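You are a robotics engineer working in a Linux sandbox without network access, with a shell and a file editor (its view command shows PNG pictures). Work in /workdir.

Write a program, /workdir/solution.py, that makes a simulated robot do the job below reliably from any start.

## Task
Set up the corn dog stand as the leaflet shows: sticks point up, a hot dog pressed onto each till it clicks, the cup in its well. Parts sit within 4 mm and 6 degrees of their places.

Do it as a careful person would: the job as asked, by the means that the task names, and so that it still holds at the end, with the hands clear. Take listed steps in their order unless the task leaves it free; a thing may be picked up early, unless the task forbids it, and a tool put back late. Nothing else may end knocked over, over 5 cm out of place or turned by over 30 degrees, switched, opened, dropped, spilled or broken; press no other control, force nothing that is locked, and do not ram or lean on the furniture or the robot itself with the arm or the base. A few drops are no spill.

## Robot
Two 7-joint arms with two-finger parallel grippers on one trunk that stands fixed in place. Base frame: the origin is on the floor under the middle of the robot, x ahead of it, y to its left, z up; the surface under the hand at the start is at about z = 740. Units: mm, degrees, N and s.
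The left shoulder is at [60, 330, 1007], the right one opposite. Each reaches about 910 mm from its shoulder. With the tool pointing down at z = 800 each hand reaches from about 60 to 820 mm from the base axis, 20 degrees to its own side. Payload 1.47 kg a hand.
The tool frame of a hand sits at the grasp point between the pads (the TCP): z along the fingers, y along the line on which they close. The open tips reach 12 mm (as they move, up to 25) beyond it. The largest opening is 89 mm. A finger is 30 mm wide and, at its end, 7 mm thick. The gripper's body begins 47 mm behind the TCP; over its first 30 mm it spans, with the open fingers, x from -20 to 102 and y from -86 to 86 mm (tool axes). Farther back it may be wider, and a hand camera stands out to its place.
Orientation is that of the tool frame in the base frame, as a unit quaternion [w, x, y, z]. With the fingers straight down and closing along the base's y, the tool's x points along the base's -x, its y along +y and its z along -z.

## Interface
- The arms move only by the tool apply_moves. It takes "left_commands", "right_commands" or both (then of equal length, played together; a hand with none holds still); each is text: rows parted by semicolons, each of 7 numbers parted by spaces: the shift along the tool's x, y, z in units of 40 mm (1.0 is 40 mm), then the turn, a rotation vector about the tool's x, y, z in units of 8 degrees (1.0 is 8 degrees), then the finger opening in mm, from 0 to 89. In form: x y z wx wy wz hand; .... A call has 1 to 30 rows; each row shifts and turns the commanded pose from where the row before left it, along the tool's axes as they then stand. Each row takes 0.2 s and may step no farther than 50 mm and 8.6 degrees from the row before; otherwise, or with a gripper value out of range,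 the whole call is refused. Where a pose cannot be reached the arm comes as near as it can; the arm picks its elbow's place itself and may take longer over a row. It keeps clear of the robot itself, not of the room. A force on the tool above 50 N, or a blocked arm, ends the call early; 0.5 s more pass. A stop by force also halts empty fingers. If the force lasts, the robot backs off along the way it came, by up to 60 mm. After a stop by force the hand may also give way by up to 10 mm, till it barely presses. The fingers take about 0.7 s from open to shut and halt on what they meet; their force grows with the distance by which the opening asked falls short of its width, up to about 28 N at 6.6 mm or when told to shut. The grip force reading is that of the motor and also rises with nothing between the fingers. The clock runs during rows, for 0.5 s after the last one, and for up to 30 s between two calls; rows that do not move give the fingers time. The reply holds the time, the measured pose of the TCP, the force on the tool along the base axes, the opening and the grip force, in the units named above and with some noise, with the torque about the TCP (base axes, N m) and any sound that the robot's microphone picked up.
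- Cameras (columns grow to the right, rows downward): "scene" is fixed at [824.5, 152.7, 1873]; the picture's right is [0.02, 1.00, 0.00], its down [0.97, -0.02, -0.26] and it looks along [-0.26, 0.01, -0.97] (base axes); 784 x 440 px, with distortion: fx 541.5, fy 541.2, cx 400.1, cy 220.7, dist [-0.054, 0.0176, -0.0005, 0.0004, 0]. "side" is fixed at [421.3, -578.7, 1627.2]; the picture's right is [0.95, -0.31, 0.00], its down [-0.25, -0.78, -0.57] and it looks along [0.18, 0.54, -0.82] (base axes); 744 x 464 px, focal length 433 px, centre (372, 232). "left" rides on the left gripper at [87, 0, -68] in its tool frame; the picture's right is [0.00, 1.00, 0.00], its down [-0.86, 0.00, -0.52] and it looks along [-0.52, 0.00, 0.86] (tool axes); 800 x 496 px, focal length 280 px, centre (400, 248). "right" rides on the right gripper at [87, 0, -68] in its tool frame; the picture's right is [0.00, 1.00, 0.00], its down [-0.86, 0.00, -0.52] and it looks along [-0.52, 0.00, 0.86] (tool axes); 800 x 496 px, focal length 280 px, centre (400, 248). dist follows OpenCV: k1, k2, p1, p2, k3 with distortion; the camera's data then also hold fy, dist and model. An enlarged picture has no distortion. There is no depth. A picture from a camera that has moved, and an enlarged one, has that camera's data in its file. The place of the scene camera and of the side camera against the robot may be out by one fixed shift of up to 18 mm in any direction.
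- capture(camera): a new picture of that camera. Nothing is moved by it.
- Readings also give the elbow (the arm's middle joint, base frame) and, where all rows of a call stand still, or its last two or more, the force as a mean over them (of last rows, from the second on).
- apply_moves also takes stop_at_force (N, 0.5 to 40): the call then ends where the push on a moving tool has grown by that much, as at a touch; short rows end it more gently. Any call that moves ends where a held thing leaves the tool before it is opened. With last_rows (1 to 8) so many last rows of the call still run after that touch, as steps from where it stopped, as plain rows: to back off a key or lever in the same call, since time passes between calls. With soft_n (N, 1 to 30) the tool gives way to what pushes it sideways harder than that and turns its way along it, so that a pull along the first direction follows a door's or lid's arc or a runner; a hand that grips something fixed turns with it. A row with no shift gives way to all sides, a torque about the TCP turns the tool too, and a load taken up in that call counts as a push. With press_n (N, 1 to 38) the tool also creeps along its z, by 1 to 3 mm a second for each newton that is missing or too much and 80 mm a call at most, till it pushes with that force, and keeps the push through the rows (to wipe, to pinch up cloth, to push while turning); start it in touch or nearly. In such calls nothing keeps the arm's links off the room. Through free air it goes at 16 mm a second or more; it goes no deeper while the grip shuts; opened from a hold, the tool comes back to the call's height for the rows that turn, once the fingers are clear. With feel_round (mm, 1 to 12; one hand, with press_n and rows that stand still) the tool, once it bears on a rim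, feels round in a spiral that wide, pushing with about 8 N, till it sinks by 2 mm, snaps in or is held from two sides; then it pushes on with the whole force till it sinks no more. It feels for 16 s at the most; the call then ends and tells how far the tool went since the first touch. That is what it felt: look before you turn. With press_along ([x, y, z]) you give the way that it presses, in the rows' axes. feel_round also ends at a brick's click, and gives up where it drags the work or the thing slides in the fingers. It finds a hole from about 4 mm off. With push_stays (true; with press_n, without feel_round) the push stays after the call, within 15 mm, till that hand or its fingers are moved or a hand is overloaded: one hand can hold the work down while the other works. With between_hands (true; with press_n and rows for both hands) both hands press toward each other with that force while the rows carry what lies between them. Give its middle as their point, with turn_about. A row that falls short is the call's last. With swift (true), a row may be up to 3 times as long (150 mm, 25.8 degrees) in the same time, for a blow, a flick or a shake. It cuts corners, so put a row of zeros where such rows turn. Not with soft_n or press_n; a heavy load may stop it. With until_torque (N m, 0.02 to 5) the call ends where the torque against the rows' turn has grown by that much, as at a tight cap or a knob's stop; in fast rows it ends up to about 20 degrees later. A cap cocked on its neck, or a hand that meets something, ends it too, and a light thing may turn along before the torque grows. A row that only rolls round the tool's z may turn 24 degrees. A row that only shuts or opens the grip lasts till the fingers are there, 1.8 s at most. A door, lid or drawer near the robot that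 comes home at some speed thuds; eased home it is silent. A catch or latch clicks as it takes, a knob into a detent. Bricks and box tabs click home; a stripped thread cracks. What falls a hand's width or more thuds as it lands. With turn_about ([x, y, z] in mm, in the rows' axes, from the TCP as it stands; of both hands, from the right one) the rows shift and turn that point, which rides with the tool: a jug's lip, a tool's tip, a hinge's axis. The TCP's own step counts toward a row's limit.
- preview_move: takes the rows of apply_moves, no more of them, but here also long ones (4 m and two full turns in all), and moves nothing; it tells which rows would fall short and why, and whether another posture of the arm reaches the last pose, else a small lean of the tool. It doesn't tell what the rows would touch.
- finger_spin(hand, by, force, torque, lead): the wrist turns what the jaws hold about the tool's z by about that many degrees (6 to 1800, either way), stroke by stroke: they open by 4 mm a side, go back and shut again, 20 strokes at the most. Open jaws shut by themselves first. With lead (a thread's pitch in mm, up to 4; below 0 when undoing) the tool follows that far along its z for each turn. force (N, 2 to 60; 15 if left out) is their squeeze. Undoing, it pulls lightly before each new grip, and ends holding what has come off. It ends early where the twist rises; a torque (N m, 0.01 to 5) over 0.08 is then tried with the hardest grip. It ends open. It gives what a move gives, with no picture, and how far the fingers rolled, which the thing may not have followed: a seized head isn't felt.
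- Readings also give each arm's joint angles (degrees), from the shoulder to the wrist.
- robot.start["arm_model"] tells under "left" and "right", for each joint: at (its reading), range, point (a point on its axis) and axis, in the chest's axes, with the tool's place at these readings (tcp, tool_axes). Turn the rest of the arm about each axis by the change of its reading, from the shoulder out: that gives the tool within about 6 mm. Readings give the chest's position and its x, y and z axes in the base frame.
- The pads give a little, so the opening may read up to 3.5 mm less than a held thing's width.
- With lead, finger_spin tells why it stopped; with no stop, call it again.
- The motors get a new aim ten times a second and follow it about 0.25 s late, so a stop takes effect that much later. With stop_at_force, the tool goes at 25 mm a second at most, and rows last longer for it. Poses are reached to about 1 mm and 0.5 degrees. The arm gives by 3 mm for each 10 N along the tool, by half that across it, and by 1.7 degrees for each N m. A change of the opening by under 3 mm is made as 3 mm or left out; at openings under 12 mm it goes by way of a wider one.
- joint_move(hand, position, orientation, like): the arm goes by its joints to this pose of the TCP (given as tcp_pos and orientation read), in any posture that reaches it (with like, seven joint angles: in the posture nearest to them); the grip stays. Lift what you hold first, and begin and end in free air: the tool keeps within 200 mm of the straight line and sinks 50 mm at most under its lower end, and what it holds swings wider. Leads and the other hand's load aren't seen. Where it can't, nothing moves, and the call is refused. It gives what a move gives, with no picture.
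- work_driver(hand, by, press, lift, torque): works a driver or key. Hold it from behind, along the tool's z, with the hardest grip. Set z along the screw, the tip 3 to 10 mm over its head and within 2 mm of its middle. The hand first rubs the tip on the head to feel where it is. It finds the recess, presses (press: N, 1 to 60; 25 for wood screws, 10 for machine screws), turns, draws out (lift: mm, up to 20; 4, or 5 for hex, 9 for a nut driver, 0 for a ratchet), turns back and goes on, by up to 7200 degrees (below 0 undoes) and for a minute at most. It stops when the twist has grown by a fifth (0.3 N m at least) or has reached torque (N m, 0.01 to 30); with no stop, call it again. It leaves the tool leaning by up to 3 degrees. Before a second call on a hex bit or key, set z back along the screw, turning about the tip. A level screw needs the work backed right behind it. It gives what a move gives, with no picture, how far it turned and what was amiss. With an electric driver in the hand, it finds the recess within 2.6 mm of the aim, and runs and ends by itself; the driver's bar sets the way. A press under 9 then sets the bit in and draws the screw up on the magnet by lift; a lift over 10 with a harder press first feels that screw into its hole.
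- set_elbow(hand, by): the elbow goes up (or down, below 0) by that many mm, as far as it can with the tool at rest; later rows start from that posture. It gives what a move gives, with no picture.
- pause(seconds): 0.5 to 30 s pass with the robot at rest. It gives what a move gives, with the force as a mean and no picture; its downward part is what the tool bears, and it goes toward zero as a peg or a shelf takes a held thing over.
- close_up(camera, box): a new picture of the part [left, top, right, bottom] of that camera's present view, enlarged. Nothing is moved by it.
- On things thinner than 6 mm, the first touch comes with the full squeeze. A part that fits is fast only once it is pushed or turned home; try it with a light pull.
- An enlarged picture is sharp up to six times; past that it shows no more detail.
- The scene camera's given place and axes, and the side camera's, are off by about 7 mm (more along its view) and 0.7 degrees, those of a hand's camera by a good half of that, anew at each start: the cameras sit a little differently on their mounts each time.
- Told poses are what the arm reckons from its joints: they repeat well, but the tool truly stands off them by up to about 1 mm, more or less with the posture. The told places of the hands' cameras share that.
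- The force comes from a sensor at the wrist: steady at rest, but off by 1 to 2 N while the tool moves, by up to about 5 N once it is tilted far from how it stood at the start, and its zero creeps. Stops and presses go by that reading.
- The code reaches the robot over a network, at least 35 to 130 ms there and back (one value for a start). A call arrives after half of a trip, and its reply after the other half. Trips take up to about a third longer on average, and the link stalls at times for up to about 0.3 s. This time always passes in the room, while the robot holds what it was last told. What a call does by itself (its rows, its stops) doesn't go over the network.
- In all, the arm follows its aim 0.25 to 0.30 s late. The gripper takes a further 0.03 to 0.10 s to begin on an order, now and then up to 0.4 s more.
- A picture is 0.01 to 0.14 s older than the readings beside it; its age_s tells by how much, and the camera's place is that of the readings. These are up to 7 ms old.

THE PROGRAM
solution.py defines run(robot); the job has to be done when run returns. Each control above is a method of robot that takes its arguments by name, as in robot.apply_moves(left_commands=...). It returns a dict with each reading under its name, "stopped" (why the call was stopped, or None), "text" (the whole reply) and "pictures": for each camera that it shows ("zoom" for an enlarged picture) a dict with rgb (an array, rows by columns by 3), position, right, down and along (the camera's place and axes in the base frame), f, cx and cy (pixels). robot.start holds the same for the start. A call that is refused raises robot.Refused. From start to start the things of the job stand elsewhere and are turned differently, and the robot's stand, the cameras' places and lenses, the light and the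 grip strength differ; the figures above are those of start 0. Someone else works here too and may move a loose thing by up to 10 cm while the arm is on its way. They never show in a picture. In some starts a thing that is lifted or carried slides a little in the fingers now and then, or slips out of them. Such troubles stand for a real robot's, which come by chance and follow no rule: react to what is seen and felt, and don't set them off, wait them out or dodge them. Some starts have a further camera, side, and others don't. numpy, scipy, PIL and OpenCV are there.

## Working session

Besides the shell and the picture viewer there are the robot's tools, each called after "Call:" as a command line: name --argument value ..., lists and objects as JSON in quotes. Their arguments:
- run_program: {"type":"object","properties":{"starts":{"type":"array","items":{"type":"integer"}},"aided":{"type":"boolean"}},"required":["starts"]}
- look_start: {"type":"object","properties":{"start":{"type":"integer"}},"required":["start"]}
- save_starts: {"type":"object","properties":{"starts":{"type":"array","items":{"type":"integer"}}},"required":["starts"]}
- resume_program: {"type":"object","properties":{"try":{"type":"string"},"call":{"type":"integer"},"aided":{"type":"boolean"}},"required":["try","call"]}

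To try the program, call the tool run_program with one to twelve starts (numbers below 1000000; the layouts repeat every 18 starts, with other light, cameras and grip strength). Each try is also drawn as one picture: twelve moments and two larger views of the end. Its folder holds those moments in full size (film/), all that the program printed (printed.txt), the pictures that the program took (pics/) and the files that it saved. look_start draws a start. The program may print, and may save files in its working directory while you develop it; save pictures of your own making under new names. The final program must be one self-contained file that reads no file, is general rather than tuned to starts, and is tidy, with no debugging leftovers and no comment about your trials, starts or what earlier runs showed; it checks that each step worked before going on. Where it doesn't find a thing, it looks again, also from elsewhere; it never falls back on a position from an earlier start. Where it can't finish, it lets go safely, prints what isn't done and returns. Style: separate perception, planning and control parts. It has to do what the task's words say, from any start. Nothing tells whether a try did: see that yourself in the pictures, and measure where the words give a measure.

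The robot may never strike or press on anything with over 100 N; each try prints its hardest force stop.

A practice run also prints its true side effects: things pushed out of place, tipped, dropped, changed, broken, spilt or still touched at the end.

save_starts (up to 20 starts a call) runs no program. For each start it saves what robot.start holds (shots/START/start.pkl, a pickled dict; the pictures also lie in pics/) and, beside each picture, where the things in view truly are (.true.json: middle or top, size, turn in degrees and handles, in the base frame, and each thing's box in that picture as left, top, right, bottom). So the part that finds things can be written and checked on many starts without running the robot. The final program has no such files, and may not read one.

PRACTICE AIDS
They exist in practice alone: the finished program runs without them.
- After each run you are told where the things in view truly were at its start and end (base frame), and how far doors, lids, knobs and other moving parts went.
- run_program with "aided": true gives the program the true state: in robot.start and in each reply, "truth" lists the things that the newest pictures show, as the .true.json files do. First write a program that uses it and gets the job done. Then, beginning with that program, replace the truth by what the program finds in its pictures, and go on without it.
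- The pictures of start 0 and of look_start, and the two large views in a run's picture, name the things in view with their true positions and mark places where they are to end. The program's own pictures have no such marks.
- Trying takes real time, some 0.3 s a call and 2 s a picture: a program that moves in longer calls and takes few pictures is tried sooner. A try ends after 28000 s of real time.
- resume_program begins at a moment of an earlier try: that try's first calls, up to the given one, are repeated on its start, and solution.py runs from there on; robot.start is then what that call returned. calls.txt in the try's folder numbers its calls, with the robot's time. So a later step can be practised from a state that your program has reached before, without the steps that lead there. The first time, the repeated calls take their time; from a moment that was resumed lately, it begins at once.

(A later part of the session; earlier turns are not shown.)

Call:
run_program --starts '[1008,1009,1010,1011,1012,1013,1014,1015,1016,1017,1018,1019]'

```text
start 1008: the program ran to its end; ended at 1368 s after 802 calls; force stops 0; side effects: none; picture: runs/046_start1008/film.png
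truly, at the start (base frame, mm): skewer block middle [615.0, 90.0, 758.0], turned -15.0 degrees; pointed stick middle [577.0, 349.0, 761.0], turned 170.0 degrees; pointed stick middle [619.0, 342.0, 761.0], turned 170.0 degrees; pointed stick middle [661.0, 334.0, 761.0], turned 170.0 degrees; pointed stick middle [703.0, 326.0, 761.0], turned 170.0 degrees; pointed stick middle [746.0, 318.0, 761.0], turned 170.0 degrees; pointed stick middle [788.0, 310.0, 761.0], turned 170.0 degrees; dipping cup middle [485.0, -142.0, 805.0], turned 123.0 degrees; hot dog middle [466.0, -344.0, 760.0], turned -165.0 degrees; hot dog middle [508.0, -334.0, 760.0], turned -165.0 degrees; hot dog middle [550.0, -325.0, 760.0], turned -165.0 degrees; hot dog middle [592.0, -315.0, 760.0], turned -165.0 degrees; hot dog middle [633.0, -306.0, 760.0], turned -165.0 degrees; hot dog middle [675.0, -296.0, 760.0], turned -165.0 degrees; ribbed board middle [571.0, -320.0, 750.0], turned -77.0 degrees; stick rest middle [682.0, 330.0, 751.0], turned -101.0 degrees
truly, at the end (base frame, mm): skewer block middle [615.0, 90.0, 758.0], turned -15.0 degrees; pointed stick middle [688.0, 72.0, 821.0], turned -74.0 degrees; pointed stick middle [642.0, 81.0, 821.0], turned -86.0 degrees; pointed stick middle [599.0, 97.0, 821.0], turned -82.0 degrees; pointed stick middle [553.0, 108.0, 821.0], turned -88.0 degrees; pointed stick middle [508.0, 119.0, 821.0], turned -79.0 degrees; pointed stick middle [467.0, 132.0, 821.0], turned -107.0 degrees; dipping cup middle [747.0, 55.0, 817.0], turned 90.0 degrees; hot dog middle [688.0, 74.0, 895.0], turned 35.0 degrees; hot dog middle [641.0, 80.0, 895.0], turned 37.0 degrees; hot dog middle [600.0, 99.0, 895.0], turned 61.0 degrees; hot dog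 middle [551.0, 109.0, 895.0], turned 35.0 degrees; hot dog middle [507.0, 119.0, 895.0], turned 24.0 degrees; hot dog middle [468.0, 133.0, 895.0], turned -35.0 degrees; muffin middle [475.0, -830.0, 756.0], turned -40.0 degrees; muffin middle [560.0, -820.0, 756.0], turned 10.0 degrees
Setback: the hot dog doesn't go in.
Straightening: the hot dogs are 4.9, 4.4, 4.1, 4.3, 4.7, 4.4 mm off.
Straightening: the hot dogs are 2.1, 2.1, 3.7, 3.0, 3.2, 5.2 mm off.
Straightening: the hot dogs are 2.6, 2.9, 4.1, 4.0, 4.7, 2.1 mm off.
Straightening: the hot dogs are 2.9, 3.5, 3.8, 3.3, 2.0, 2.7 mm off.
Straightening: the hot dogs are 3.3, 4.0, 4.1, 3.7, 2.0, 2.7 mm off.
Straightening: the hot dogs are 3.8, 2.7, 2.1, 5.1, 2.4, 3.5 mm off.
Straightening: the hot dogs are 2.9, 2.9, 2.7, 2.8, 3.1, 4.1 mm off.
Straightening: the hot dogs are 3.0, 3.2, 2.8, 3.1, 3.5, 4.0 mm off.
Straightening: the hot dogs are 3.6, 3.9, 3.1, 3.1, 3.9, 3.6 mm off.
Straightening: the hot dogs are 4.5, 3.5, 4.3, 4.0, 3.2, 2.7 mm off.
Straightening: the hot dogs are 3.2, 4.1, 2.4, 2.7, 3.9, 3.1 mm off.
Straightening: the hot dogs are 4.1, 2.6, 2.6, 3.4, 3.7, 3.8 mm off.
Straightening: the hot dogs are 3.6, 3.1, 3.1, 3.3, 4.7, 3.8 mm off.
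Straightening: the hot dogs are 3.8, 3.2, 3.9, 4.2, 2.1, 3.4 mm off.
Straightening: the hot dogs are 4.1, 3.8, 3.3, 3.9, 4.4, 4.0 mm off.
Straightening: the hot dogs are 2.8, 2.4, 4.2, 3.3, 5.6, 3.6 mm off.
Straightening: the hot dogs are 3.2, 2.5, 4.1, 3.7, 1.7, 3.6 mm off.
Straightening: the hot dogs are 3.3, 3.1, 4.8, 4.6, 1.7, 3.9 mm off.
All parts are in; the hot dogs are 3.4, 3.4, 4.0, 4.4, 2.3, 3.8 mm off.
Not finished: a hot dog keeps leaning too far. Not set in: 0 stick(s), 0 hot dog(s), 0 cup(s); not pressed home: 0 hot dog(s).

start 1009: the program ran to its end; ended at 623 s after 350 calls; force stops 0; side effects: none; picture: runs/046_start1009/film.png
truly, at the start (base frame, mm): skewer block middle [721.0, 38.0, 758.0], turned -73.0 degrees; pointed stick middle [593.0, 342.0, 761.0], turned 178.0 degrees; pointed stick middle [636.0, 340.0, 761.0], turned 178.0 degrees; pointed stick middle [679.0, 339.0, 761.0], turned 178.0 degrees; pointed stick middle [722.0, 337.0, 761.0], turned 178.0 degrees; pointed stick middle [765.0, 336.0, 761.0], turned 178.0 degrees; pointed stick middle [808.0, 334.0, 761.0], turned 178.0 degrees; dipping cup middle [511.0, -111.0, 805.0], turned -170.0 degrees; hot dog middle [573.0, -246.0, 760.0], turned -176.0 degrees; hot dog middle [616.0, -245.0, 760.0], turned -176.0 degrees; hot dog middle [659.0, -244.0, 760.0], turned -176.0 degrees; hot dog middle [702.0, -243.0, 760.0], turned -176.0 degrees; hot dog middle [745.0, -242.0, 760.0], turned -176.0 degrees; hot dog middle [788.0, -241.0, 760.0], turned -176.0 degrees; ribbed board middle [681.0, -243.0, 750.0], turned -89.0 degrees
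truly, at the end (base frame, mm): skewer block middle [721.0, 38.0, 758.0], turned -73.0 degrees; pointed stick middle [742.0, -35.0, 821.0], turned -75.0 degrees; pointed stick middle [729.0, 10.0, 821.0], turned -72.0 degrees; pointed stick middle [715.0, 55.0, 821.0], turned -71.0 degrees; pointed stick middle [702.0, 98.0, 821.0], turned -80.0 degrees; pointed stick middle [689.0, 142.0, 821.0], turned -81.0 degrees; pointed stick middle [675.0, 185.0, 821.0], turned -111.0 degrees; dipping cup middle [761.0, -92.0, 817.0], turned -76.0 degrees; hot dog middle [674.0, 184.0, 895.0], turned 28.0 degrees; hot dog middle [688.0, 142.0, 895.0], turned 19.0 degrees; hot dog middle [701.0, 98.0, 895.0], turned 15.0 degrees; hot dog middle [714.0, 56.0, 895.0], turned 18.0 degrees; hot dog middle [728.0, 11.0, 895.0], turned 5.0 degrees; hot dog middle [742.0, -35.0, 895.0], turned 65.0 degrees; muffin middle [525.0, -830.0, 756.0], turned -40.0 degrees
Straightening: the hot dogs are 5.0, 4.6, 4.6, 4.5, 4.4, 4.4 mm off.
All parts are in; the hot dogs are 3.4, 1.8, 2.4, 1.9, 1.0, 2.1 mm off.
The stand is set up.

start 1010: the program ran to its end; ended at 757 s after 461 calls; force stops 0; side effects: none; picture: runs/046_start1010/film.png
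truly, at the start (base frame, mm): skewer block middle [531.0, -86.0, 758.0], turned 1.0 degrees; pointed stick middle [415.0, 245.0, 761.0], turned 180.0 degrees; pointed stick middle [458.0, 245.0, 761.0], turned 180.0 degrees; pointed stick middle [501.0, 245.0, 761.0], turned 180.0 degrees; pointed stick middle [544.0, 245.0, 761.0], turned 180.0 degrees; pointed stick middle [587.0, 245.0, 761.0], turned 180.0 degrees; pointed stick middle [630.0, 244.0, 761.0], turned 180.0 degrees; dipping cup middle [705.0, -294.0, 805.0], turned -167.0 degrees; hot dog middle [368.0, -350.0, 760.0], turned -179.0 degrees; hot dog middle [411.0, -351.0, 760.0], turned -179.0 degrees; hot dog middle [454.0, -352.0, 760.0], turned -179.0 degrees; hot dog middle [497.0, -353.0, 760.0], turned -179.0 degrees; hot dog middle [540.0, -354.0, 760.0], turned -179.0 degrees; hot dog middle [583.0, -355.0, 760.0], turned -179.0 degrees; ribbed board middle [476.0, -353.0, 750.0], turned -91.0 degrees; stick rest middle [523.0, 245.0, 751.0], turned -90.0 degrees
truly, at the end (base frame, mm): skewer block middle [530.0, -83.0, 758.0], turned 2.0 degrees; pointed stick middle [605.0, -82.0, 821.0], turned -81.0 degrees; pointed stick middle [559.0, -81.0, 821.0], turned -72.0 degrees; pointed stick middle [513.0, -85.0, 821.0], turned -59.0 degrees; pointed stick middle [466.0, -86.0, 821.0], turned -69.0 degrees; pointed stick middle [420.0, -87.0, 821.0], turned -20.0 degrees; dipping cup middle [667.0, -79.0, 817.0], turned 37.0 degrees; hot dog middle [604.0, -84.0, 895.0], turned 63.0 degrees; hot dog middle [560.0, -80.0, 895.0], turned 61.0 degrees; hot dog middle [513.0, -86.0, 895.0], turned -42.0 degrees; hot dog middle [464.0, -86.0, 895.0], turned -37.0 degrees; hot dog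 middle [419.0, -87.0, 895.0], turned -33.0 degrees; hot dog middle [373.0, -87.0, 895.0], turned -87.0 degrees; muffin middle [375.0, -880.0, 756.0], turned -40.0 degrees; muffin middle [460.0, -870.0, 756.0], turned 10.0 degrees; ribbed board middle [476.0, -353.0, 750.0], turned -91.0 degrees
Setback: the stick isn't where it was.
Straightening: the hot dogs are 3.9, 5.1, 5.3, 4.3, 4.8, 5.0 mm off.
Straightening: the hot dogs are 4.9, 3.3, 2.0, 2.4, 2.8, 2.7 mm off.
Setback: the cup can't be made out in the fingers.
Straightening: the hot dogs are 2.6, 3.3, 2.4, 3.8, 3.2, 2.9 mm off.
Straightening: the hot dogs are 2.5, 3.7, 2.4, 2.1, 3.9, 3.6 mm off.
All parts are in; the hot dogs are 3.0, 3.0, 2.9, 1.6, 3.0, 3.5 mm off.
The stand is set up.

start 1011: the program ran to its end; ended at 687 s after 420 calls; force stops 0; side effects: none; picture: runs/046_start1011/film.png
truly, at the start (base frame, mm): skewer block middle [469.0, -47.0, 758.0], turned -121.0 degrees; pointed stick middle [423.0, 311.0, 761.0], turned 158.0 degrees; pointed stick middle [463.0, 295.0, 761.0], turned 158.0 degrees; pointed stick middle [503.0, 278.0, 761.0], turned 158.0 degrees; pointed stick middle [543.0, 262.0, 761.0], turned 158.0 degrees; pointed stick middle [583.0, 246.0, 761.0], turned 158.0 degrees; pointed stick middle [622.0, 230.0, 761.0], turned 158.0 degrees; dipping cup middle [667.0, -65.0, 805.0], turned -75.0 degrees; hot dog middle [428.0, -387.0, 760.0], turned -162.0 degrees; hot dog middle [470.0, -375.0, 760.0], turned -162.0 degrees; hot dog middle [511.0, -363.0, 760.0], turned -162.0 degrees; hot dog middle [553.0, -352.0, 760.0], turned -162.0 degrees; hot dog middle [594.0, -340.0, 760.0], turned -162.0 degrees; hot dog middle [635.0, -328.0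, 760.0], turned -162.0 degrees; stick rest middle [523.0, 270.0, 751.0], turned -112.0 degrees; ribbed board middle [532.0, -358.0, 750.0], turned -74.0 degrees
truly, at the end (base frame, mm): skewer block middle [469.0, -47.0, 758.0], turned -121.0 degrees; pointed stick middle [431.0, -110.0, 821.0], turned -113.0 degrees; pointed stick middle [454.0, -73.0, 821.0], turned -127.0 degrees; pointed stick middle [476.0, -32.0, 821.0], turned -128.0 degrees; pointed stick middle [500.0, 7.0, 821.0], turned -124.0 degrees; pointed stick middle [550.0, 86.0, 821.0], turned -117.0 degrees; pointed stick middle [524.0, 46.0, 821.0], turned -10.0 degrees; dipping cup middle [397.0, -164.0, 817.0], turned 21.0 degrees; hot dog middle [551.0, 87.0, 895.0], turned -11.0 degrees; hot dog middle [522.0, 46.0, 895.0], turned -11.0 degrees; hot dog middle [499.0, 7.0, 895.0], turned -22.0 degrees; hot dog middle [475.0, -31.0, 895.0], turned -32.0 degrees; hot dog middle [454.0, -75.0, 895.0], turned -21.0 degrees; hot dog middle [432.0, -109.0, 895.0], turned -33.0 degrees; muffin middle [375.0, -930.0, 756.0], turned -40.0 degrees
Straightening: the hot dogs are 4.5, 5.7, 4.9, 4.4, 4.6, 2.0 mm off.
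Straightening: the hot dogs are 3.1, 2.7, 2.1, 4.5, 4.6, 2.9 mm off.
Straightening: the hot dogs are 3.6, 2.4, 1.8, 4.4, 2.6, 3.3 mm off.
Straightening: the hot dogs are 4.5, 3.2, 2.4, 2.7, 2.3, 3.4 mm off.
Straightening: the hot dogs are 1.7, 3.2, 2.4, 2.7, 3.1, 4.3 mm off.
All parts are in; the hot dogs are 1.7, 3.3, 2.5, 2.8, 3.4, 3.3 mm off.
The stand is set up.

start 1012: the program ran to its end; ended at 879 s after 500 calls; force stops 0; side effects: none; picture: runs/046_start1012/film.png
truly, at the start (base frame, mm): skewer block middle [652.0, 105.0, 758.0], turned 2.0 degrees; pointed stick middle [581.0, 371.0, 761.0], turned -173.0 degrees; pointed stick middle [624.0, 376.0, 761.0], turned -173.0 degrees; pointed stick middle [667.0, 381.0, 761.0], turned -173.0 degrees; pointed stick middle [710.0, 386.0, 761.0], turned -173.0 degrees; pointed stick middle [752.0, 391.0, 761.0], turned -173.0 degrees; pointed stick middle [795.0, 396.0, 761.0], turned -173.0 degrees; dipping cup middle [767.0, -48.0, 805.0], turned 85.0 degrees; hot dog middle [487.0, -195.0, 760.0], turned -173.0 degrees; hot dog middle [530.0, -192.0, 760.0], turned -173.0 degrees; hot dog middle [573.0, -188.0, 760.0], turned -173.0 degrees; hot dog middle [616.0, -185.0, 760.0], turned -173.0 degrees; hot dog middle [659.0, -181.0, 760.0], turned -173.0 degrees; hot dog middle [702.0, -178.0, 760.0], turned -173.0 degrees; ribbed board middle [594.0, -186.0, 750.0], turned -85.0 degrees
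truly, at the end (base frame, mm): skewer block middle [652.0, 105.0, 758.0], turned 2.0 degrees; pointed stick middle [728.0, 106.0, 821.0], turned -66.0 degrees; pointed stick middle [680.0, 107.0, 821.0], turned -68.0 degrees; pointed stick middle [635.0, 103.0, 821.0], turned -67.0 degrees; pointed stick middle [589.0, 101.0, 821.0], turned -80.0 degrees; pointed stick middle [545.0, 101.0, 821.0], turned -75.0 degrees; pointed stick middle [496.0, 99.0, 821.0], turned -94.0 degrees; dipping cup middle [789.0, 109.0, 817.0], turned 50.0 degrees; hot dog middle [730.0, 105.0, 895.0], turned 70.0 degrees; hot dog middle [679.0, 108.0, 895.0], turned 24.0 degrees; hot dog middle [635.0, 101.0, 895.0], turned 22.0 degrees; hot dog middle [589.0, 100.0, 895.0], turned -33.0 degrees; hot dog middle [547.0, 102.0, 895.0], turned -29.0 degrees; hot dog middle [495.0, 98.0, 895.0], turned -19.0 degrees; muffin middle [525.0, -830.0, 756.0], turned -40.0 degrees
Straightening: the hot dogs are 4.4, 3.9, 5.0, 5.5, 3.6, 4.5 mm off.
Straightening: the hot dogs are 3.4, 1.8, 3.2, 1.6, 3.4, 3.9 mm off.
Straightening: the hot dogs are 3.3, 2.0, 3.2, 1.9, 4.1, 4.6 mm off.
Straightening: the hot dogs are 4.0, 2.7, 4.2, 1.7, 2.8, 2.0 mm off.
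Straightening: the hot dogs are 3.7, 3.0, 1.8, 1.8, 3.1, 2.0 mm off.
Setback: the cup can't be made out in the fingers.
Straightening: the hot dogs are 2.6, 3.4, 2.6, 2.8, 3.9, 2.9 mm off.
Straightening: the hot dogs are 2.8, 3.6, 2.7, 2.9, 3.2, 2.9 mm off.
All parts are in; the hot dogs are 2.6, 3.4, 2.6, 2.6, 3.4, 3.6 mm off.
The stand is set up.

start 1013: the program ran to its end; ended at 598 s after 356 calls; force stops 0; side effects: none; picture: runs/046_start1013/film.png
truly, at the start (base frame, mm): skewer block middle [547.0, 85.0, 758.0], turned 173.0 degrees; pointed stick middle [456.0, 338.0, 761.0], turned -171.0 degrees; pointed stick middle [498.0, 345.0, 761.0], turned -171.0 degrees; pointed stick middle [541.0, 352.0, 761.0], turned -171.0 degrees; pointed stick middle [583.0, 358.0, 761.0], turned -171.0 degrees; pointed stick middle [626.0, 365.0, 761.0], turned -171.0 degrees; pointed stick middle [668.0, 372.0, 761.0], turned -171.0 degrees; dipping cup middle [627.0, -75.0, 805.0], turned 99.0 degrees; hot dog middle [418.0, -212.0, 760.0], turned 160.0 degrees; hot dog middle [458.0, -229.0, 760.0], turned 160.0 degrees; hot dog middle [498.0, -245.0, 760.0], turned 160.0 degrees; hot dog middle [538.0, -262.0, 760.0], turned 160.0 degrees; hot dog middle [577.0, -278.0, 760.0], turned 160.0 degrees; hot dog middle [617.0, -295.0, 760.0], turned 160.0 degrees; stick rest middle [562.0, 355.0, 751.0], turned -81.0 degrees; ribbed board middle [518.0, -254.0, 750.0], turned -113.0 degrees
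truly, at the end (base frame, mm): skewer block middle [547.0, 85.0, 758.0], turned 173.0 degrees; pointed stick middle [701.0, 65.0, 821.0], turned -68.0 degrees; pointed stick middle [656.0, 71.0, 821.0], turned -77.0 degrees; pointed stick middle [610.0, 76.0, 821.0], turned -74.0 degrees; pointed stick middle [564.0, 81.0, 821.0], turned -78.0 degrees; pointed stick middle [517.0, 87.0, 821.0], turned -79.0 degrees; pointed stick middle [472.0, 96.0, 821.0], turned -73.0 degrees; dipping cup middle [410.0, 102.0, 817.0], turned 19.0 degrees; hot dog middle [701.0, 64.0, 895.0], turned 42.0 degrees; hot dog middle [656.0, 69.0, 895.0], turned 54.0 degrees; hot dog middle [611.0, 75.0, 895.0], turned 62.0 degrees; hot dog middle [563.0, 80.0, 895.0], turned 73.0 degrees; hot dog middle [515.0, 86.0, 895.0], turned 72.0 degrees; hot dog middle [473.0, 98.0, 895.0], turned 13.0 degrees; muffin middle [425.0, -780.0, 756.0], turned -40.0 degrees; muffin middle [510.0, -770.0, 756.0], turned 10.0 degrees
Straightening: the hot dogs are 5.4, 5.1, 5.9, 5.5, 4.2, 2.6 mm off.
Straightening: the hot dogs are 1.5, 4.1, 1.8, 4.1, 2.0, 3.0 mm off.
All parts are in; the hot dogs are 2.7, 3.2, 2.4, 3.1, 3.5, 3.4 mm off.
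The stand is set up.

start 1014: the program ran to its end; ended at 645 s after 399 calls; force stops 0; side effects: none; picture: runs/046_start1014/film.png
truly, at the start (base frame, mm): skewer block middle [507.0, -48.0, 758.0], turned -83.0 degrees; pointed stick middle [545.0, 266.0, 761.0], turned 171.0 degrees; pointed stick middle [588.0, 259.0, 761.0], turned 171.0 degrees; pointed stick middle [630.0, 252.0, 761.0], turned 171.0 degrees; pointed stick middle [673.0, 245.0, 761.0], turned 171.0 degrees; pointed stick middle [715.0, 239.0, 761.0], turned 171.0 degrees; pointed stick middle [758.0, 232.0, 761.0], turned 171.0 degrees; dipping cup middle [716.0, -59.0, 805.0], turned 109.0 degrees; hot dog middle [449.0, -406.0, 760.0], turned -175.0 degrees; hot dog middle [492.0, -404.0, 760.0], turned -175.0 degrees; hot dog middle [535.0, -403.0, 760.0], turned -175.0 degrees; hot dog middle [578.0, -401.0, 760.0], turned -175.0 degrees; hot dog middle [620.0, -399.0, 760.0], turned -175.0 degrees; hot dog middle [663.0, -397.0, 760.0], turned -175.0 degrees; stick rest middle [652.0, 249.0, 751.0], turned -99.0 degrees; ribbed board middle [556.0, -402.0, 750.0], turned -88.0 degrees
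truly, at the end (base frame, mm): skewer block middle [507.0, -48.0, 758.0], turned -83.0 degrees; pointed stick middle [516.0, -123.0, 821.0], turned -105.0 degrees; pointed stick middle [512.0, -76.0, 821.0], turned -113.0 degrees; pointed stick middle [504.0, -31.0, 821.0], turned -124.0 degrees; pointed stick middle [498.0, 14.0, 821.0], turned -122.0 degrees; pointed stick middle [494.0, 60.0, 821.0], turned -136.0 degrees; pointed stick middle [490.0, 106.0, 821.0], turned -141.0 degrees; dipping cup middle [524.0, -184.0, 817.0], turned -167.0 degrees; hot dog middle [492.0, 106.0, 895.0], turned 77.0 degrees; hot dog middle [493.0, 58.0, 895.0], turned 5.0 degrees; hot dog middle [497.0, 13.0, 895.0], turned 16.0 degrees; hot dog middle [502.0, -30.0, 895.0], turned 7.0 degrees; hot dog middle [513.0, -76.0, 895.0], turned -4.0 degrees; hot dog middle [515.0, -124.0, 895.0], turned 115.0 degrees; ribbed board middle [556.0, -402.0, 750.0], turned -88.0 degrees
Straightening: the hot dogs are 4.8, 4.9, 4.0, 4.6, 2.4, 4.1 mm off.
Straightening: the hot dogs are 3.8, 1.9, 3.8, 2.1, 3.5, 2.1 mm off.
Straightening: the hot dogs are 3.3, 2.2, 3.3, 2.5, 3.9, 2.3 mm off.
Straightening: the hot dogs are 3.4, 2.0, 3.7, 2.8, 2.1, 2.3 mm off.
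All parts are in; the hot dogs are 3.1, 2.4, 3.0, 2.7, 2.3, 2.4 mm off.
The stand is set up.

start 1015: the program ran to its end; ended at 873 s after 489 calls; force stops 0; side effects: none; picture: runs/046_start1015/film.png
truly, at the start (base frame, mm): skewer block middle [609.0, 57.0, 758.0], turned -4.0 degrees; pointed stick middle [590.0, 352.0, 761.0], turned 165.0 degrees; pointed stick middle [632.0, 341.0, 761.0], turned 165.0 degrees; pointed stick middle [673.0, 330.0, 761.0], turned 165.0 degrees; pointed stick middle [715.0, 319.0, 761.0], turned 165.0 degrees; pointed stick middle [756.0, 308.0, 761.0], turned 165.0 degrees; pointed stick middle [798.0, 297.0, 761.0], turned 165.0 degrees; dipping cup middle [673.0, -94.0, 805.0], turned -27.0 degrees; hot dog middle [549.0, -392.0, 760.0], turned -162.0 degrees; hot dog middle [590.0, -380.0, 760.0], turned -162.0 degrees; hot dog middle [631.0, -368.0, 760.0], turned -162.0 degrees; hot dog middle [673.0, -356.0, 760.0], turned -162.0 degrees; hot dog middle [714.0, -345.0, 760.0], turned -162.0 degrees; hot dog middle [755.0, -333.0, 760.0], turned -162.0 degrees; ribbed board middle [652.0, -362.0, 750.0], turned -74.0 degrees
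truly, at the end (base frame, mm): skewer block middle [609.0, 57.0, 758.0], turned -4.0 degrees; pointed stick middle [683.0, 53.0, 821.0], turned -85.0 degrees; pointed stick middle [637.0, 55.0, 821.0], turned -72.0 degrees; pointed stick middle [593.0, 59.0, 821.0], turned -71.0 degrees; pointed stick middle [547.0, 60.0, 821.0], turned -84.0 degrees; pointed stick middle [501.0, 65.0, 821.0], turned 63.0 degrees; pointed stick middle [456.0, 68.0, 821.0], turned -102.0 degrees; dipping cup middle [746.0, 49.0, 817.0], turned -69.0 degrees; hot dog middle [683.0, 54.0, 895.0], turned 15.0 degrees; hot dog middle [636.0, 54.0, 895.0], turned 17.0 degrees; hot dog middle [594.0, 60.0, 895.0], turned -24.0 degrees; hot dog middle [548.0, 58.0, 895.0], turned 53.0 degrees; hot dog middle [502.0, 66.0, 895.0], turned -47.0 degrees; hot dog middle [457.0, 68.0, 895.0], turned 2.0 degrees; muffin middle [475.0, -880.0, 756.0], turned -40.0 degrees
Straightening: the hot dogs are 4.9, 2.6, 4.8, 5.3, 5.0, 4.2 mm off.
Straightening: the hot dogs are 5.2, 3.0, 3.9, 2.4, 2.0, 2.2 mm off.
Setback: the cup can't be made out in the fingers.
Setback: the cup can't be made out in the fingers.
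Straightening: the hot dogs are 4.4, 3.5, 2.0, 3.6, 1.8, 3.1 mm off.
Straightening: the hot dogs are 2.2, 3.8, 2.5, 3.2, 2.2, 2.7 mm off.
Straightening: the hot dogs are 2.2, 1.7, 3.1, 3.8, 2.9, 2.5 mm off.
All parts are in; the hot dogs are 2.3, 2.2, 2.8, 2.6, 2.5, 2.8 mm off.
The stand is set up.

start 1016: the program ran to its end; ended at 752 s after 448 calls; force stops 0; side effects: none; picture: runs/046_start1016/film.png
truly, at the start (base frame, mm): skewer block middle [518.0, 67.0, 758.0], turned -93.0 degrees; pointed stick middle [366.0, 457.0, 761.0], turned 149.0 degrees; pointed stick middle [403.0, 435.0, 761.0], turned 149.0 degrees; pointed stick middle [440.0, 413.0, 761.0], turned 149.0 degrees; pointed stick middle [476.0, 391.0, 761.0], turned 149.0 degrees; pointed stick middle [513.0, 369.0, 761.0], turned 149.0 degrees; pointed stick middle [550.0, 346.0, 761.0], turned 149.0 degrees; dipping cup middle [372.0, -84.0, 805.0], turned -100.0 degrees; hot dog middle [484.0, -295.0, 760.0], turned -159.0 degrees; hot dog middle [525.0, -281.0, 760.0], turned -159.0 degrees; hot dog middle [566.0, -268.0, 760.0], turned -159.0 degrees; hot dog middle [607.0, -254.0, 760.0], turned -159.0 degrees; hot dog middle [648.0, -241.0, 760.0], turned -159.0 degrees; hot dog middle [689.0, -227.0, 760.0], turned -159.0 degrees; stick rest middle [458.0, 402.0, 751.0], turned -121.0 degrees; ribbed board middle [586.0, -261.0, 750.0], turned -72.0 degrees
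truly, at the end (base frame, mm): skewer block middle [518.0, 67.0, 758.0], turned -93.0 degrees; pointed stick middle [513.0, -9.0, 821.0], turned -49.0 degrees; pointed stick middle [517.0, 38.0, 821.0], turned -63.0 degrees; pointed stick middle [518.0, 84.0, 821.0], turned -61.0 degrees; pointed stick middle [521.0, 131.0, 821.0], turned -66.0 degrees; pointed stick middle [524.0, 177.0, 821.0], turned -63.0 degrees; pointed stick middle [526.0, 224.0, 821.0], turned -104.0 degrees; dipping cup middle [512.0, -69.0, 817.0], turned 39.0 degrees; hot dog middle [526.0, 225.0, 895.0], turned 16.0 degrees; hot dog middle [525.0, 177.0, 895.0], turned 16.0 degrees; hot dog middle [520.0, 132.0, 895.0], turned 0.0 degrees; hot dog middle [517.0, 83.0, 895.0], turned -1.0 degrees; hot dog middle [518.0, 37.0, 895.0], turned 12.0 degrees; hot dog middle [512.0, -10.0, 895.0], turned 13.0 degrees; muffin middle [375.0, -780.0, 756.0], turned -40.0 degrees; muffin middle [460.0, -770.0, 756.0], turned 10.0 degrees
Straightening: the hot dogs are 4.9, 4.3, 5.1, 4.5, 4.3, 3.0 mm off.
Straightening: the hot dogs are 4.3, 3.4, 3.6, 2.1, 3.0, 3.1 mm off.
Straightening: the hot dogs are 1.6, 3.2, 3.9, 2.6, 3.4, 4.1 mm off.
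Straightening: the hot dogs are 2.1, 3.6, 3.0, 3.1, 4.1, 1.8 mm off.
Straightening: the hot dogs are 2.7, 2.2, 3.5, 3.7, 2.1, 2.3 mm off.
Straightening: the hot dogs are 2.4, 2.1, 3.8, 1.9, 1.3, 2.3 mm off.
All parts are in; the hot dogs are 2.4, 1.3, 2.6, 2.4, 0.5, 1.5 mm off.
The stand is set up.

start 1017: the program ran to its end; ended at 667 s after 394 calls; force stops 0; side effects: none; picture: runs/046_start1017/film.png
truly, at the start (base frame, mm): skewer block middle [620.0, -51.0, 758.0], turned 33.0 degrees; pointed stick middle [510.0, 199.0, 761.0], turned -158.0 degrees; pointed stick middle [550.0, 215.0, 761.0], turned -158.0 degrees; pointed stick middle [590.0, 231.0, 761.0], turned -158.0 degrees; pointed stick middle [630.0, 248.0, 761.0], turned -158.0 degrees; pointed stick middle [670.0, 264.0, 761.0], turned -158.0 degrees; pointed stick middle [709.0, 280.0, 761.0], turned -158.0 degrees; dipping cup middle [795.0, -381.0, 805.0], turned -39.0 degrees; hot dog middle [474.0, -402.0, 760.0], turned -165.0 degrees; hot dog middle [516.0, -392.0, 760.0], turned -165.0 degrees; hot dog middle [558.0, -383.0, 760.0], turned -165.0 degrees; hot dog middle [600.0, -373.0, 760.0], turned -165.0 degrees; hot dog middle [642.0, -364.0, 760.0], turned -165.0 degrees; hot dog middle [684.0, -355.0, 760.0], turned -165.0 degrees; stick rest middle [610.0, 240.0, 751.0], turned -68.0 degrees; ribbed board middle [579.0, -378.0, 750.0], turned -77.0 degrees
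truly, at the end (base frame, mm): skewer block middle [620.0, -51.0, 758.0], turned 33.0 degrees; pointed stick middle [684.0, -10.0, 821.0], turned -78.0 degrees; pointed stick middle [644.0, -37.0, 821.0], turned -28.0 degrees; pointed stick middle [605.0, -61.0, 821.0], turned -32.0 degrees; pointed stick middle [566.0, -84.0, 821.0], turned -36.0 degrees; pointed stick middle [527.0, -111.0, 821.0], turned -42.0 degrees; pointed stick middle [488.0, -135.0, 821.0], turned -66.0 degrees; dipping cup middle [736.0, 24.0, 817.0], turned 30.0 degrees; hot dog middle [685.0, -9.0, 895.0], turned 11.0 degrees; hot dog middle [645.0, -39.0, 895.0], turned -27.0 degrees; hot dog middle [605.0, -62.0, 895.0], turned -18.0 degrees; hot dog middle [565.0, -83.0, 895.0], turned -26.0 degrees; hot dog middle [525.0, -112.0, 895.0], turned -48.0 degrees; hot dog middle [487.0, -135.0, 895.0], turned -60.0 degrees
Straightening: the hot dogs are 1.5, 4.6, 5.0, 4.7, 4.4, 5.4 mm off.
Straightening: the hot dogs are 2.3, 4.4, 2.2, 2.1, 3.9, 1.6 mm off.
Straightening: the hot dogs are 2.5, 3.1, 3.5, 1.7, 4.0, 2.6 mm off.
All parts are in; the hot dogs are 2.9, 3.5, 3.5, 2.0, 3.2, 2.8 mm off.
The stand is set up.

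start 1018: the program ran to its end; ended at 731 s after 423 calls; force stops 0; side effects: none; picture: runs/046_start1018/film.png
truly, at the start (base frame, mm): skewer block middle [495.0, 134.0, 758.0], turned -13.0 degrees; pointed stick middle [417.0, 421.0, 761.0], turned -176.0 degrees; pointed stick middle [460.0, 424.0, 761.0], turned -176.0 degrees; pointed stick middle [502.0, 428.0, 761.0], turned -176.0 degrees; pointed stick middle [545.0, 431.0, 761.0], turned -176.0 degrees; pointed stick middle [588.0, 434.0, 761.0], turned -176.0 degrees; pointed stick middle [631.0, 437.0, 761.0], turned -176.0 degrees; dipping cup middle [701.0, -282.0, 805.0], turned -106.0 degrees; hot dog middle [391.0, -258.0, 760.0], turned -170.0 degrees; hot dog middle [433.0, -252.0, 760.0], turned -170.0 degrees; hot dog middle [476.0, -247.0, 760.0], turned -170.0 degrees; hot dog middle [519.0, -241.0, 760.0], turned -170.0 degrees; hot dog middle [561.0, -236.0, 760.0], turned -170.0 degrees; hot dog middle [604.0, -231.0, 760.0], turned -170.0 degrees; ribbed board middle [497.0, -244.0, 750.0], turned -83.0 degrees; stick rest middle [524.0, 429.0, 751.0], turned -86.0 degrees
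truly, at the end (base frame, mm): skewer block middle [495.0, 134.0, 758.0], turned -13.0 degrees; pointed stick middle [568.0, 118.0, 821.0], turned -84.0 degrees; pointed stick middle [524.0, 127.0, 821.0], turned -82.0 degrees; pointed stick middle [480.0, 138.0, 821.0], turned -84.0 degrees; pointed stick middle [434.0, 150.0, 821.0], turned -94.0 degrees; pointed stick middle [390.0, 158.0, 821.0], turned 44.0 degrees; pointed stick middle [343.0, 170.0, 821.0], turned 55.0 degrees; dipping cup middle [629.0, 104.0, 817.0], turned -52.0 degrees; hot dog middle [568.0, 120.0, 895.0], turned 66.0 degrees; hot dog middle [526.0, 126.0, 895.0], turned 79.0 degrees; hot dog middle [481.0, 139.0, 895.0], turned 79.0 degrees; hot dog middle [434.0, 151.0, 895.0], turned 6.0 degrees; hot dog middle [392.0, 158.0, 895.0], turned 6.0 degrees; hot dog middle [341.0, 171.0, 895.0], turned 7.0 degrees; muffin middle [375.0, -780.0, 756.0], turned -40.0 degrees; muffin middle [460.0, -770.0, 756.0], turned 10.0 degrees
Straightening: the hot dogs are 4.0, 4.8, 4.3, 5.3, 5.4, 4.9 mm off.
Straightening: the hot dogs are 4.4, 4.7, 2.7, 5.0, 1.7, 1.8 mm off.
Straightening: the hot dogs are 4.0, 4.8, 3.4, 4.1, 2.0, 2.0 mm off.
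Straightening: the hot dogs are 2.8, 2.5, 4.8, 2.6, 2.2, 2.7 mm off.
All parts are in; the hot dogs are 3.1, 2.8, 2.9, 2.7, 2.5, 2.7 mm off.
The stand is set up.

start 1019: the program ran to its end; ended at 585 s after 361 calls; force stops 0; side effects: none; picture: runs/046_start1019/film.png
truly, at the start (base frame, mm): skewer block middle [504.0, -53.0, 758.0], turned 71.0 degrees; pointed stick middle [459.0, 279.0, 761.0], turned -174.0 degrees; pointed stick middle [502.0, 284.0, 761.0], turned -174.0 degrees; pointed stick middle [545.0, 288.0, 761.0], turned -174.0 degrees; pointed stick middle [587.0, 293.0, 761.0], turned -174.0 degrees; pointed stick middle [630.0, 298.0, 761.0], turned -174.0 degrees; pointed stick middle [673.0, 303.0, 761.0], turned -174.0 degrees; dipping cup middle [656.0, -39.0, 805.0], turned -93.0 degrees; hot dog middle [570.0, -348.0, 760.0], turned -180.0 degrees; hot dog middle [613.0, -349.0, 760.0], turned -180.0 degrees; hot dog middle [656.0, -351.0, 760.0], turned -180.0 degrees; hot dog middle [699.0, -352.0, 760.0], turned -180.0 degrees; hot dog middle [742.0, -354.0, 760.0], turned -180.0 degrees; hot dog middle [785.0, -355.0, 760.0], turned -180.0 degrees; ribbed board middle [677.0, -352.0, 750.0], turned -92.0 degrees; stick rest middle [566.0, 291.0, 751.0], turned -84.0 degrees
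truly, at the end (base frame, mm): skewer block middle [504.0, -53.0, 758.0], turned 71.0 degrees; pointed stick middle [453.0, -199.0, 821.0], turned -112.0 degrees; pointed stick middle [470.0, -157.0, 821.0], turned -131.0 degrees; pointed stick middle [484.0, -114.0, 821.0], turned -127.0 degrees; pointed stick middle [497.0, -70.0, 821.0], turned -117.0 degrees; pointed stick middle [512.0, -26.0, 821.0], turned -117.0 degrees; pointed stick middle [529.0, 17.0, 821.0], turned -128.0 degrees; dipping cup middle [549.0, 77.0, 817.0], turned 170.0 degrees; hot dog middle [530.0, 16.0, 895.0], turned 6.0 degrees; hot dog middle [511.0, -26.0, 895.0], turned 13.0 degrees; hot dog middle [495.0, -70.0, 895.0], turned -9.0 degrees; hot dog middle [485.0, -115.0, 895.0], turned -19.0 degrees; hot dog middle [472.0, -157.0, 895.0], turned 106.0 degrees; hot dog middle [452.0, -199.0, 895.0], turned 78.0 degrees; muffin middle [425.0, -880.0, 756.0], turned -40.0 degrees; muffin middle [510.0, -870.0, 756.0], turned 10.0 degrees
Straightening: the hot dogs are 1.8, 4.3, 4.4, 5.3, 5.6, 4.7 mm off.
Straightening: the hot dogs are 2.3, 3.9, 2.3, 3.4, 2.5, 2.6 mm off.
All parts are in; the hot dogs are 2.3, 3.0, 2.2, 3.5, 2.7, 2.6 mm off.
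The stand is set up.
```

```bash
cd /workdir; cp solution.py /tmp/solution_046.py; cp -r src /tmp/src_046; ls runs/046_start1010 runs/046_start1010/pics | head -30; head -c 900 runs/046_start1010/calls.txt; echo; grep -n "def check_in_hand" -A62 src/b_see*.py | cut -d- -f3- | cut -c1-140
```

```text
runs/046_start1010:
calls.txt
film
film.png
pics
printed.txt
solution.py

runs/046_start1010/pics:
000_left.json
000_left.png
000_right.json
000_right.png
000_scene.json
000_scene.png
000_side.json
000_side.png
005_scene.json
005_scene.png
007_right.json
007_right.png
011_right.json
011_right.png
015_right.json
015_right.png
017_right.json
017_right.png
020_right.json
020_right.png
022_right.json
1 6.4 s joint_move
2 12.6 s joint_move
3 12.7 s capture
4 17.0 s joint_move
5 17.1 s capture
6 19.2 s joint_move
7 21.1 s joint_move
8 21.2 s capture
9 24.1 s joint_move
10 26.3 s joint_move
11 26.4 s capture
12 28.4 s joint_move
13 28.4 s capture
14 31.7 s joint_move
15 31.8 s capture
16 34.4 s joint_move
17 34.5 s capture
18 37.2 s joint_move
19 38.7 s joint_move
20 38.8 s capture
21 40.6 s joint_move
22 42.3 s joint_move
23 42.4 s capture
24 45.3 s joint_move
25 45.4 s capture
26 49.4 s joint_move
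27 51.0 s joint_move
28 52.4 s joint_move
29 52.5 s capture
30 55.1 s joint_move
31 57.5 s joint_move
32 57.6 s capture
33 60.2 s joint_move
34 60.3 s capture
35 63.3 s joint_move
36 63.4 s capture
37 67.1 s joint_move
38 67.2 s capture
39 75.3 s joint_move
40 75.4 s capture
41 76.0 s capture
42 76.6 s capture
43 80.6 s apply_moves
44 82.5 s joint_move
45 82.6 s capture
46 83.4 s apply_moves
src/b_see3.py:141:def check_in_hand(view, part, tool):
    """The held part as the hand's own camera shows it, and whether it sits where it was thought to."""
    fitter, spread = fitter_in_hand([view], part, tool), np.array([0.5, 0.5, 1.5, 0.004, 0.004, 0.04])
    centred = fitter.fit(spread * [0.01, 1, 0.01, 1, 0.01, 1], (4, 2))[1].values
    starts = fitter.likeliest(guesses_round([centred], along=np.arange(-6.0, 6.1, 0.75)), 2, 1.5)
    found, fit = fitter.fit(spread, (2, 2), starts)
    moved = np.abs(view.project([found.foot, found.head]) - view.project([part.foot, part.head]))[:, 1].max()
    return found, moved < 2.5 and min(fit.support(SIDES), fit.support(ENDS)) > 0.6


def measure_in_hand(own_view, side_view, part, tool):
    """The held part after it has slid or turned, or None."""
    both = fitter_in_hand([own_view, side_view], part, tool)
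    starts = fitter_in_hand([side_view], part, tool).likeliest(
        guesses_round([np.zeros(6)], across=np.arange(-7.5, 7.6, 1.5), tilt=np.radians(np.arange(-44, 45, 2))), 5)
    starts = both.likeliest(guesses_round(starts, along=np.arange(-46.0, 46.1, 2.0)), 6)
    found, fit = both.fit([4.0, 1.0, 15.0, 0.005, 0.4, 0.05], (4, 3, 2, 2), starts)
    return found if fit.support() > 0.55 else None


def fit_lying(view, rod, within):
    fitter = PartFitter([view], rod, across=UP)
    starts = fitter.likeliest(guesses_round([np.zeros(6)], sideways=np.arange(-3.0, 3.1, 1.5),
                                            swing=np.radians([-2, 0, 2])), 2)
    starts = [fitter.fit([0.3, 3.0, 0.01, 0.03, 0.003, 0.03], (4, 2), starts)[1].values]
    starts = fitter.likeliest(guesses_round(starts, along=np.arange(-within, within + 0.1, 1.0)), 3, 2.0)
    return fitter.fit([ARM_ERROR, 3.0, within, 0.03, 0.003, 0.03], (3, 2, 2), starts)


def measure_lying(view, rod, within, either_way=False):
    """The part that lies at this guess's height and within so many mm of it, or None."""
    found, fit = max((fit_lying(view, guess, within) for guess in [rod] + [rod.reversed()] * either_way),
                     key=lambda pair: pair[1].merit())
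    return found if fit.support(SIDES) > 0.7 and fit.support(ENDS) > 0.45 else None


def colour_evidence(view, image, kind, middles, axes):
    """For each of many rods, how well the image is bright on it and dark beside it and beyond its ends."""
    half, flank = kind.length / 2, kind.radius + 3.5
    stations = np.linspace(7.0 - half, half - 7.0, 10)
    template = np.vstack([lattice(stations, np.array([-0.5, 0.5]) * kind.radius), lattice(stations, (-flank, flank)),
                          lattice((-half - 10.0, -half - 4.0, half + 4.0, half + 10.0), [0.0])])
    weights = np.repeat([1.0 / 20, -0.5 / 20, -0.4 / 4], [20, 20, 4])
    sideways = unit(np.cross(axes, middles - view.pose.p))
    points = middles[:, None] + template[:, :1] * axes[:, None] + template[:, 1:] * sideways[:, None]
    return sample(np.where(view.open, image, np.float32(0.3)), view.project(points)) @ weights


def likeliest_rod(views, images, rod, floor, **steps):
    """Of the rods so many steps off this one, that which the images show best, and its least evidence.

    Steps across go along the first view's line of sight.
    """
    kind, sight = rod.kind, views[0].pose.p - rod.middle
    frame = axes_from(rod.axis, sight)
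    guesses = np.array(guesses_round([np.zeros(6)], **steps))
    middles = rod.middle + guesses[:, :3] @ [unit(sight), frame[:, 1], rod.axis]
    axes = Rotation.from_rotvec(guesses[:, 3:] @ frame.T).apply(rod.axis)
    evidence = np.array([colour_evidence(view, image, kind, middles, axes) for view, image in zip(views, images)])
    buried = middles[:, 2] - np.abs(axes[:, 2]) * kind.length / 2 < floor
    best = (evidence.sum(0) - buried).argmax()
    return Part.about(kind, middles[best], axes[best]), evidence[:, best].min()
```

View /workdir/runs/046_start1010/film.png

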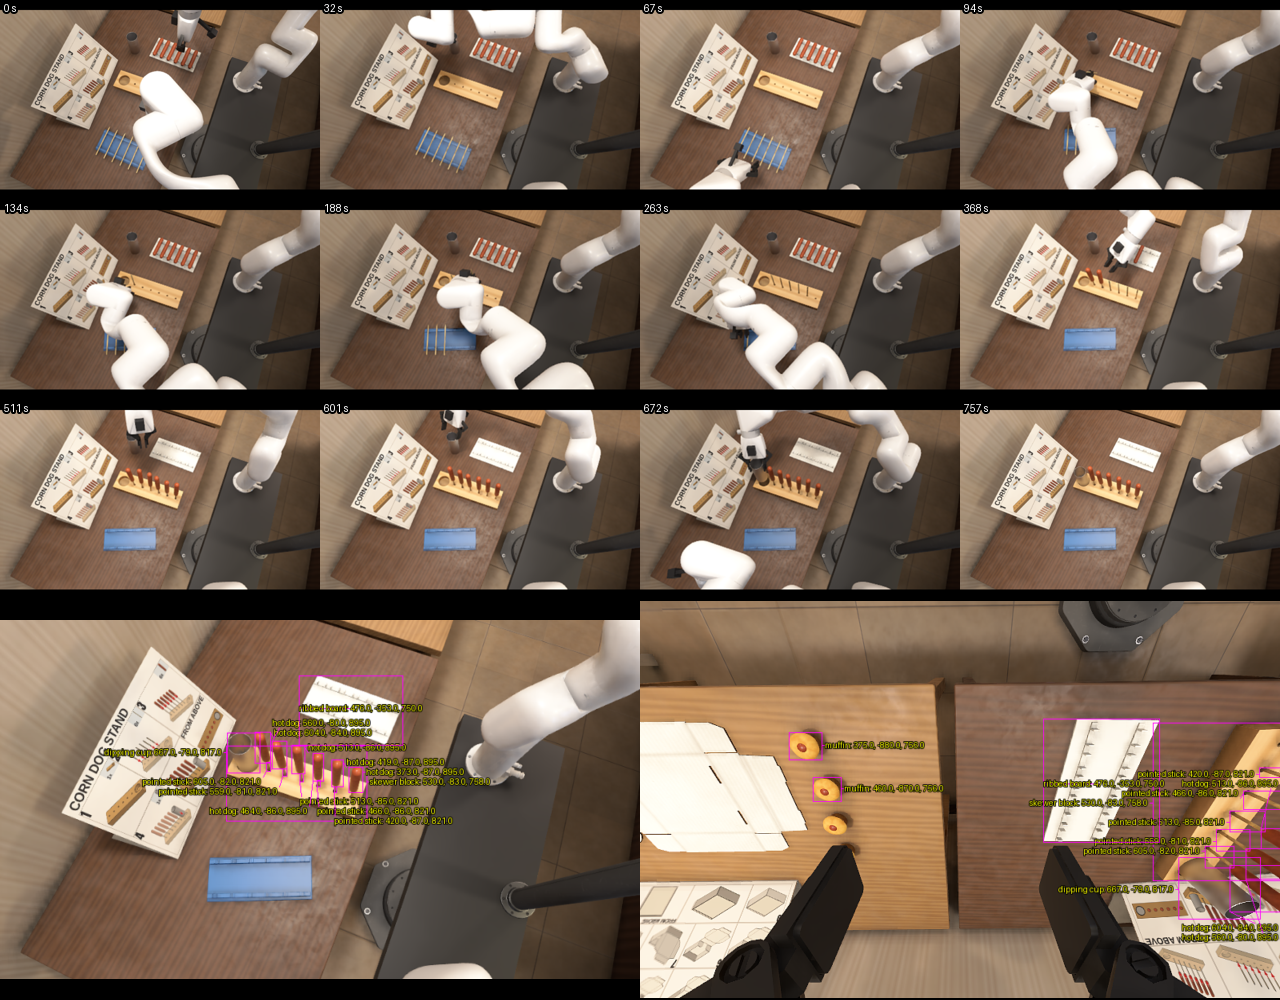

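```bash
cd /workdir; for s in 1010 1012 1015; do echo == $s; awk '{printf "%s:%s:%s ", $1,$2,substr($4,1,1)}' runs/046_start$s/calls.txt | tr ' ' '\n' | awk -F: -v s=$s '($2>510&&s==1010&&$2<700)||(s==1012&&$2>640&&$2<830)||(s==1015&&$2>520&&$2<760){printf "%s:%d%s ",$1,$2,$3}'; echo; ls runs/046_start$s/pics/*.png | xargs -n1 basename | sed 's/.png//; s/_right/r/; s/_left/l/; s/_scene/S/; s/_side/D/' | tail -62 | tr '\n' ' '; echo; done; cat runs/046_start1010/pics/007_right.json
```

```text
== 1010
317:510a 318:513j 319:513c 320:516a 321:518a 322:519a 323:522j 324:522c 325:525a 326:527a 327:529a 328:532j 329:532c 330:535a 331:537a 332:539a 333:541j 334:542c 335:545a 336:547a 337:548a 338:550j 339:550c 340:553a 341:555a 342:557a 343:559j 344:559c 345:562a 346:564a 347:566a 348:570j 349:572a 350:572c 351:574j 352:574c 353:575j 354:575c 355:579a 356:581j 357:581c 358:584a 359:586a 360:588a 361:589j 362:591a 363:591c 364:593j 365:593c 366:594j 367:594c 368:599j 369:599c 370:601a 371:604a 372:605a 373:605c 374:608a 375:609j 376:609c 377:613j 378:615j 379:617a 380:617c 381:620j 382:623j 383:627j 384:628j 385:629a 386:630a 387:632a 388:633a 389:636j 390:638j 391:638c 392:642j 393:643j 394:644j 395:645a 396:645c 397:652j 398:652c 399:653a 400:656a 401:658a 402:658c 403:660a 404:664j 405:666j 406:668j 407:669j 408:669c 409:672j 410:675j 411:675c 412:678j 413:680j 414:683j 415:683c 416:686a 417:690a 418:691a 419:692a 420:692c 421:695j 422:697j 423:699a 424:699c 
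229r 231r 241r 245r 251r 253r 264r 268r 272r 274r 285r 290r 295r 297r 309r 313r 318r 320r 332r 336r 343r 345r 356r 358r 360r 364r 369r 374r 380r 385r 390r 397r 399r 401r 404r 410r 412r 414r 416r 421r 424r 428l 440S 445r 447r 451r 457r 461l 465r 470r 474r 476r 478r 482r 488r 490r 492r 495r 500r 507r 509r 511r 
== 1012
372:641a 373:642a 374:645j 375:645c 376:648a 377:650a 378:652a 379:653j 380:655a 381:655c 382:657j 383:657c 384:659j 385:659c 386:663a 387:665j 388:665c 389:668a 390:670a 391:672a 392:674j 393:676a 394:676c 395:679j 396:679c 397:680j 398:680c 399:689j 400:694a 401:696j 402:699j 403:700j 404:700c 405:701a 406:705a 407:707a 408:707c 409:709a 410:711j 411:712j 412:714j 413:716a 414:716c 415:719j 416:721j 417:721c 418:724j 419:727j 420:732a 421:734j 422:735j 423:736j 424:738j 425:739a 426:741a 427:742a 428:744a 429:745a 430:749j 431:751j 432:751c 433:756j 434:756c 435:763j 436:770a 437:772j 438:775j 439:775c 440:776a 441:779a 442:780a 443:780c 444:782a 445:785j 446:787j 447:788j 448:792a 449:792c 450:795a 451:796a 452:797a 453:798a 454:802a 455:803a 456:805a 457:805c 458:809a 459:812j 460:814j 461:816j 462:816c 463:819j 464:819c 465:820j 466:821c 467:825j 468:828j 
258r 265r 269l 273r 284r 288r 294r 296r 307r 311r 317r 320r 331r 333r 337r 340r 345r 350r 356r 364l 373r 375r 377r 381l 389r 391r 393r 397l 403l 411r 413r 415r 418r 423r 430r 432r 434r 437r 443r 445r 447r 454l 458l 465l 468r 485S 487r 492l 496l 503l 511l 516r 518r 520r 525l 533r 535r 537r 540r 546r 548r 550r 
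== 1015
301:521j 302:522a 303:522c 304:524j 305:524c 306:526j 307:526c 308:530a 309:532j 310:534j 311:534c 312:537a 313:539a 314:541a 315:544j 316:544c 317:547a 318:550a 319:551a 320:553j 321:553c 322:556a 323:559a 324:560a 325:562j 326:562c 327:565a 328:567a 329:570a 330:572j 331:572c 332:575a 333:577a 334:579a 335:582j 336:583a 337:584c 338:585j 339:585c 340:588j 341:588c 342:592a 343:594j 344:594c 345:597a 346:599a 347:600a 348:603j 349:603c 350:606a 351:608a 352:610a 353:612j 354:614j 355:616a 356:616c 357:618j 358:618c 359:620j 360:620c 361:632j 362:639j 363:639c 364:641a 365:644a 366:646a 367:646c 368:648a 369:650j 370:651j 371:653a 372:653c 373:656j 374:656c 375:659j 376:665a 377:667j 378:668a 379:670a 380:672a 381:674a 382:675a 383:678j 384:678c 385:683j 386:684a 387:684c 388:690j 389:692j 390:692c 391:693a 392:696a 393:698a 394:698c 395:700a 396:701j 397:703j 398:703c 399:706j 400:706c 401:709j 402:714j 403:715j 404:717a 405:719a 406:720a 407:722a 408:723a 409:726j 410:727c 411:731j 412:732a 413:732c 414:739j 415:741j 416:741c 417:742a 418:746a 419:748a 420:748c 421:750a 422:751j 423:753j 424:753c 425:756j 426:757c 
267r 269r 279r 283l 286r 297r 301r 307r 309r 322r 327r 333r 335r 347r 349r 351r 355r 360r 366r 371r 376r 383r 385r 387r 390r 395r 403r 405r 407r 411r 415r 420r 422l 433S 436r 439r 443r 447r 449l 460S 463r 466r 470r 474r 476l 483r 488r 490r 492r 495r 500r 507r 509r 511r 514r 520r 522r 524r 528l 535r 537r 539r 
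{"position": [476.3, -81.1, 1032.8], "right": [-0.4964, -0.857, -0.138], "down": [-0.8653, 0.5012, -0.0004], "along": [0.0695, 0.1191, -0.9905], "f": 279.9, "cx": 400.0, "cy": 248.0, "age_s": 0.107}
```

```bash
cd /workdir; python - <<'EOF'
import cv2,numpy as np
L=[('1010','421_right'),('1010','424_right'),('1010','428_left'),('1012','458_left'),('1012','465_left'),('1012','468_right'),('1015','415_right'),('1015','420_right'),('1015','422_left'),('1015','443_right'),('1015','447_right'),('1015','449_left')]
ims=[]
for s,n in L:
    im=cv2.resize(cv2.imread(f'runs/046_start{s}/pics/{n}.png'),(600,372),interpolation=cv2.INTER_AREA); cv2.putText(im,s+' '+n,(5,20),0,0.6,(0,255,0),2); ims.append(im)
cv2.imwrite('/tmp/m.png',np.vstack([np.hstack(ims[i:i+3]) for i in range(0,12,3)]))
EOF
```

```text
(no output)
```

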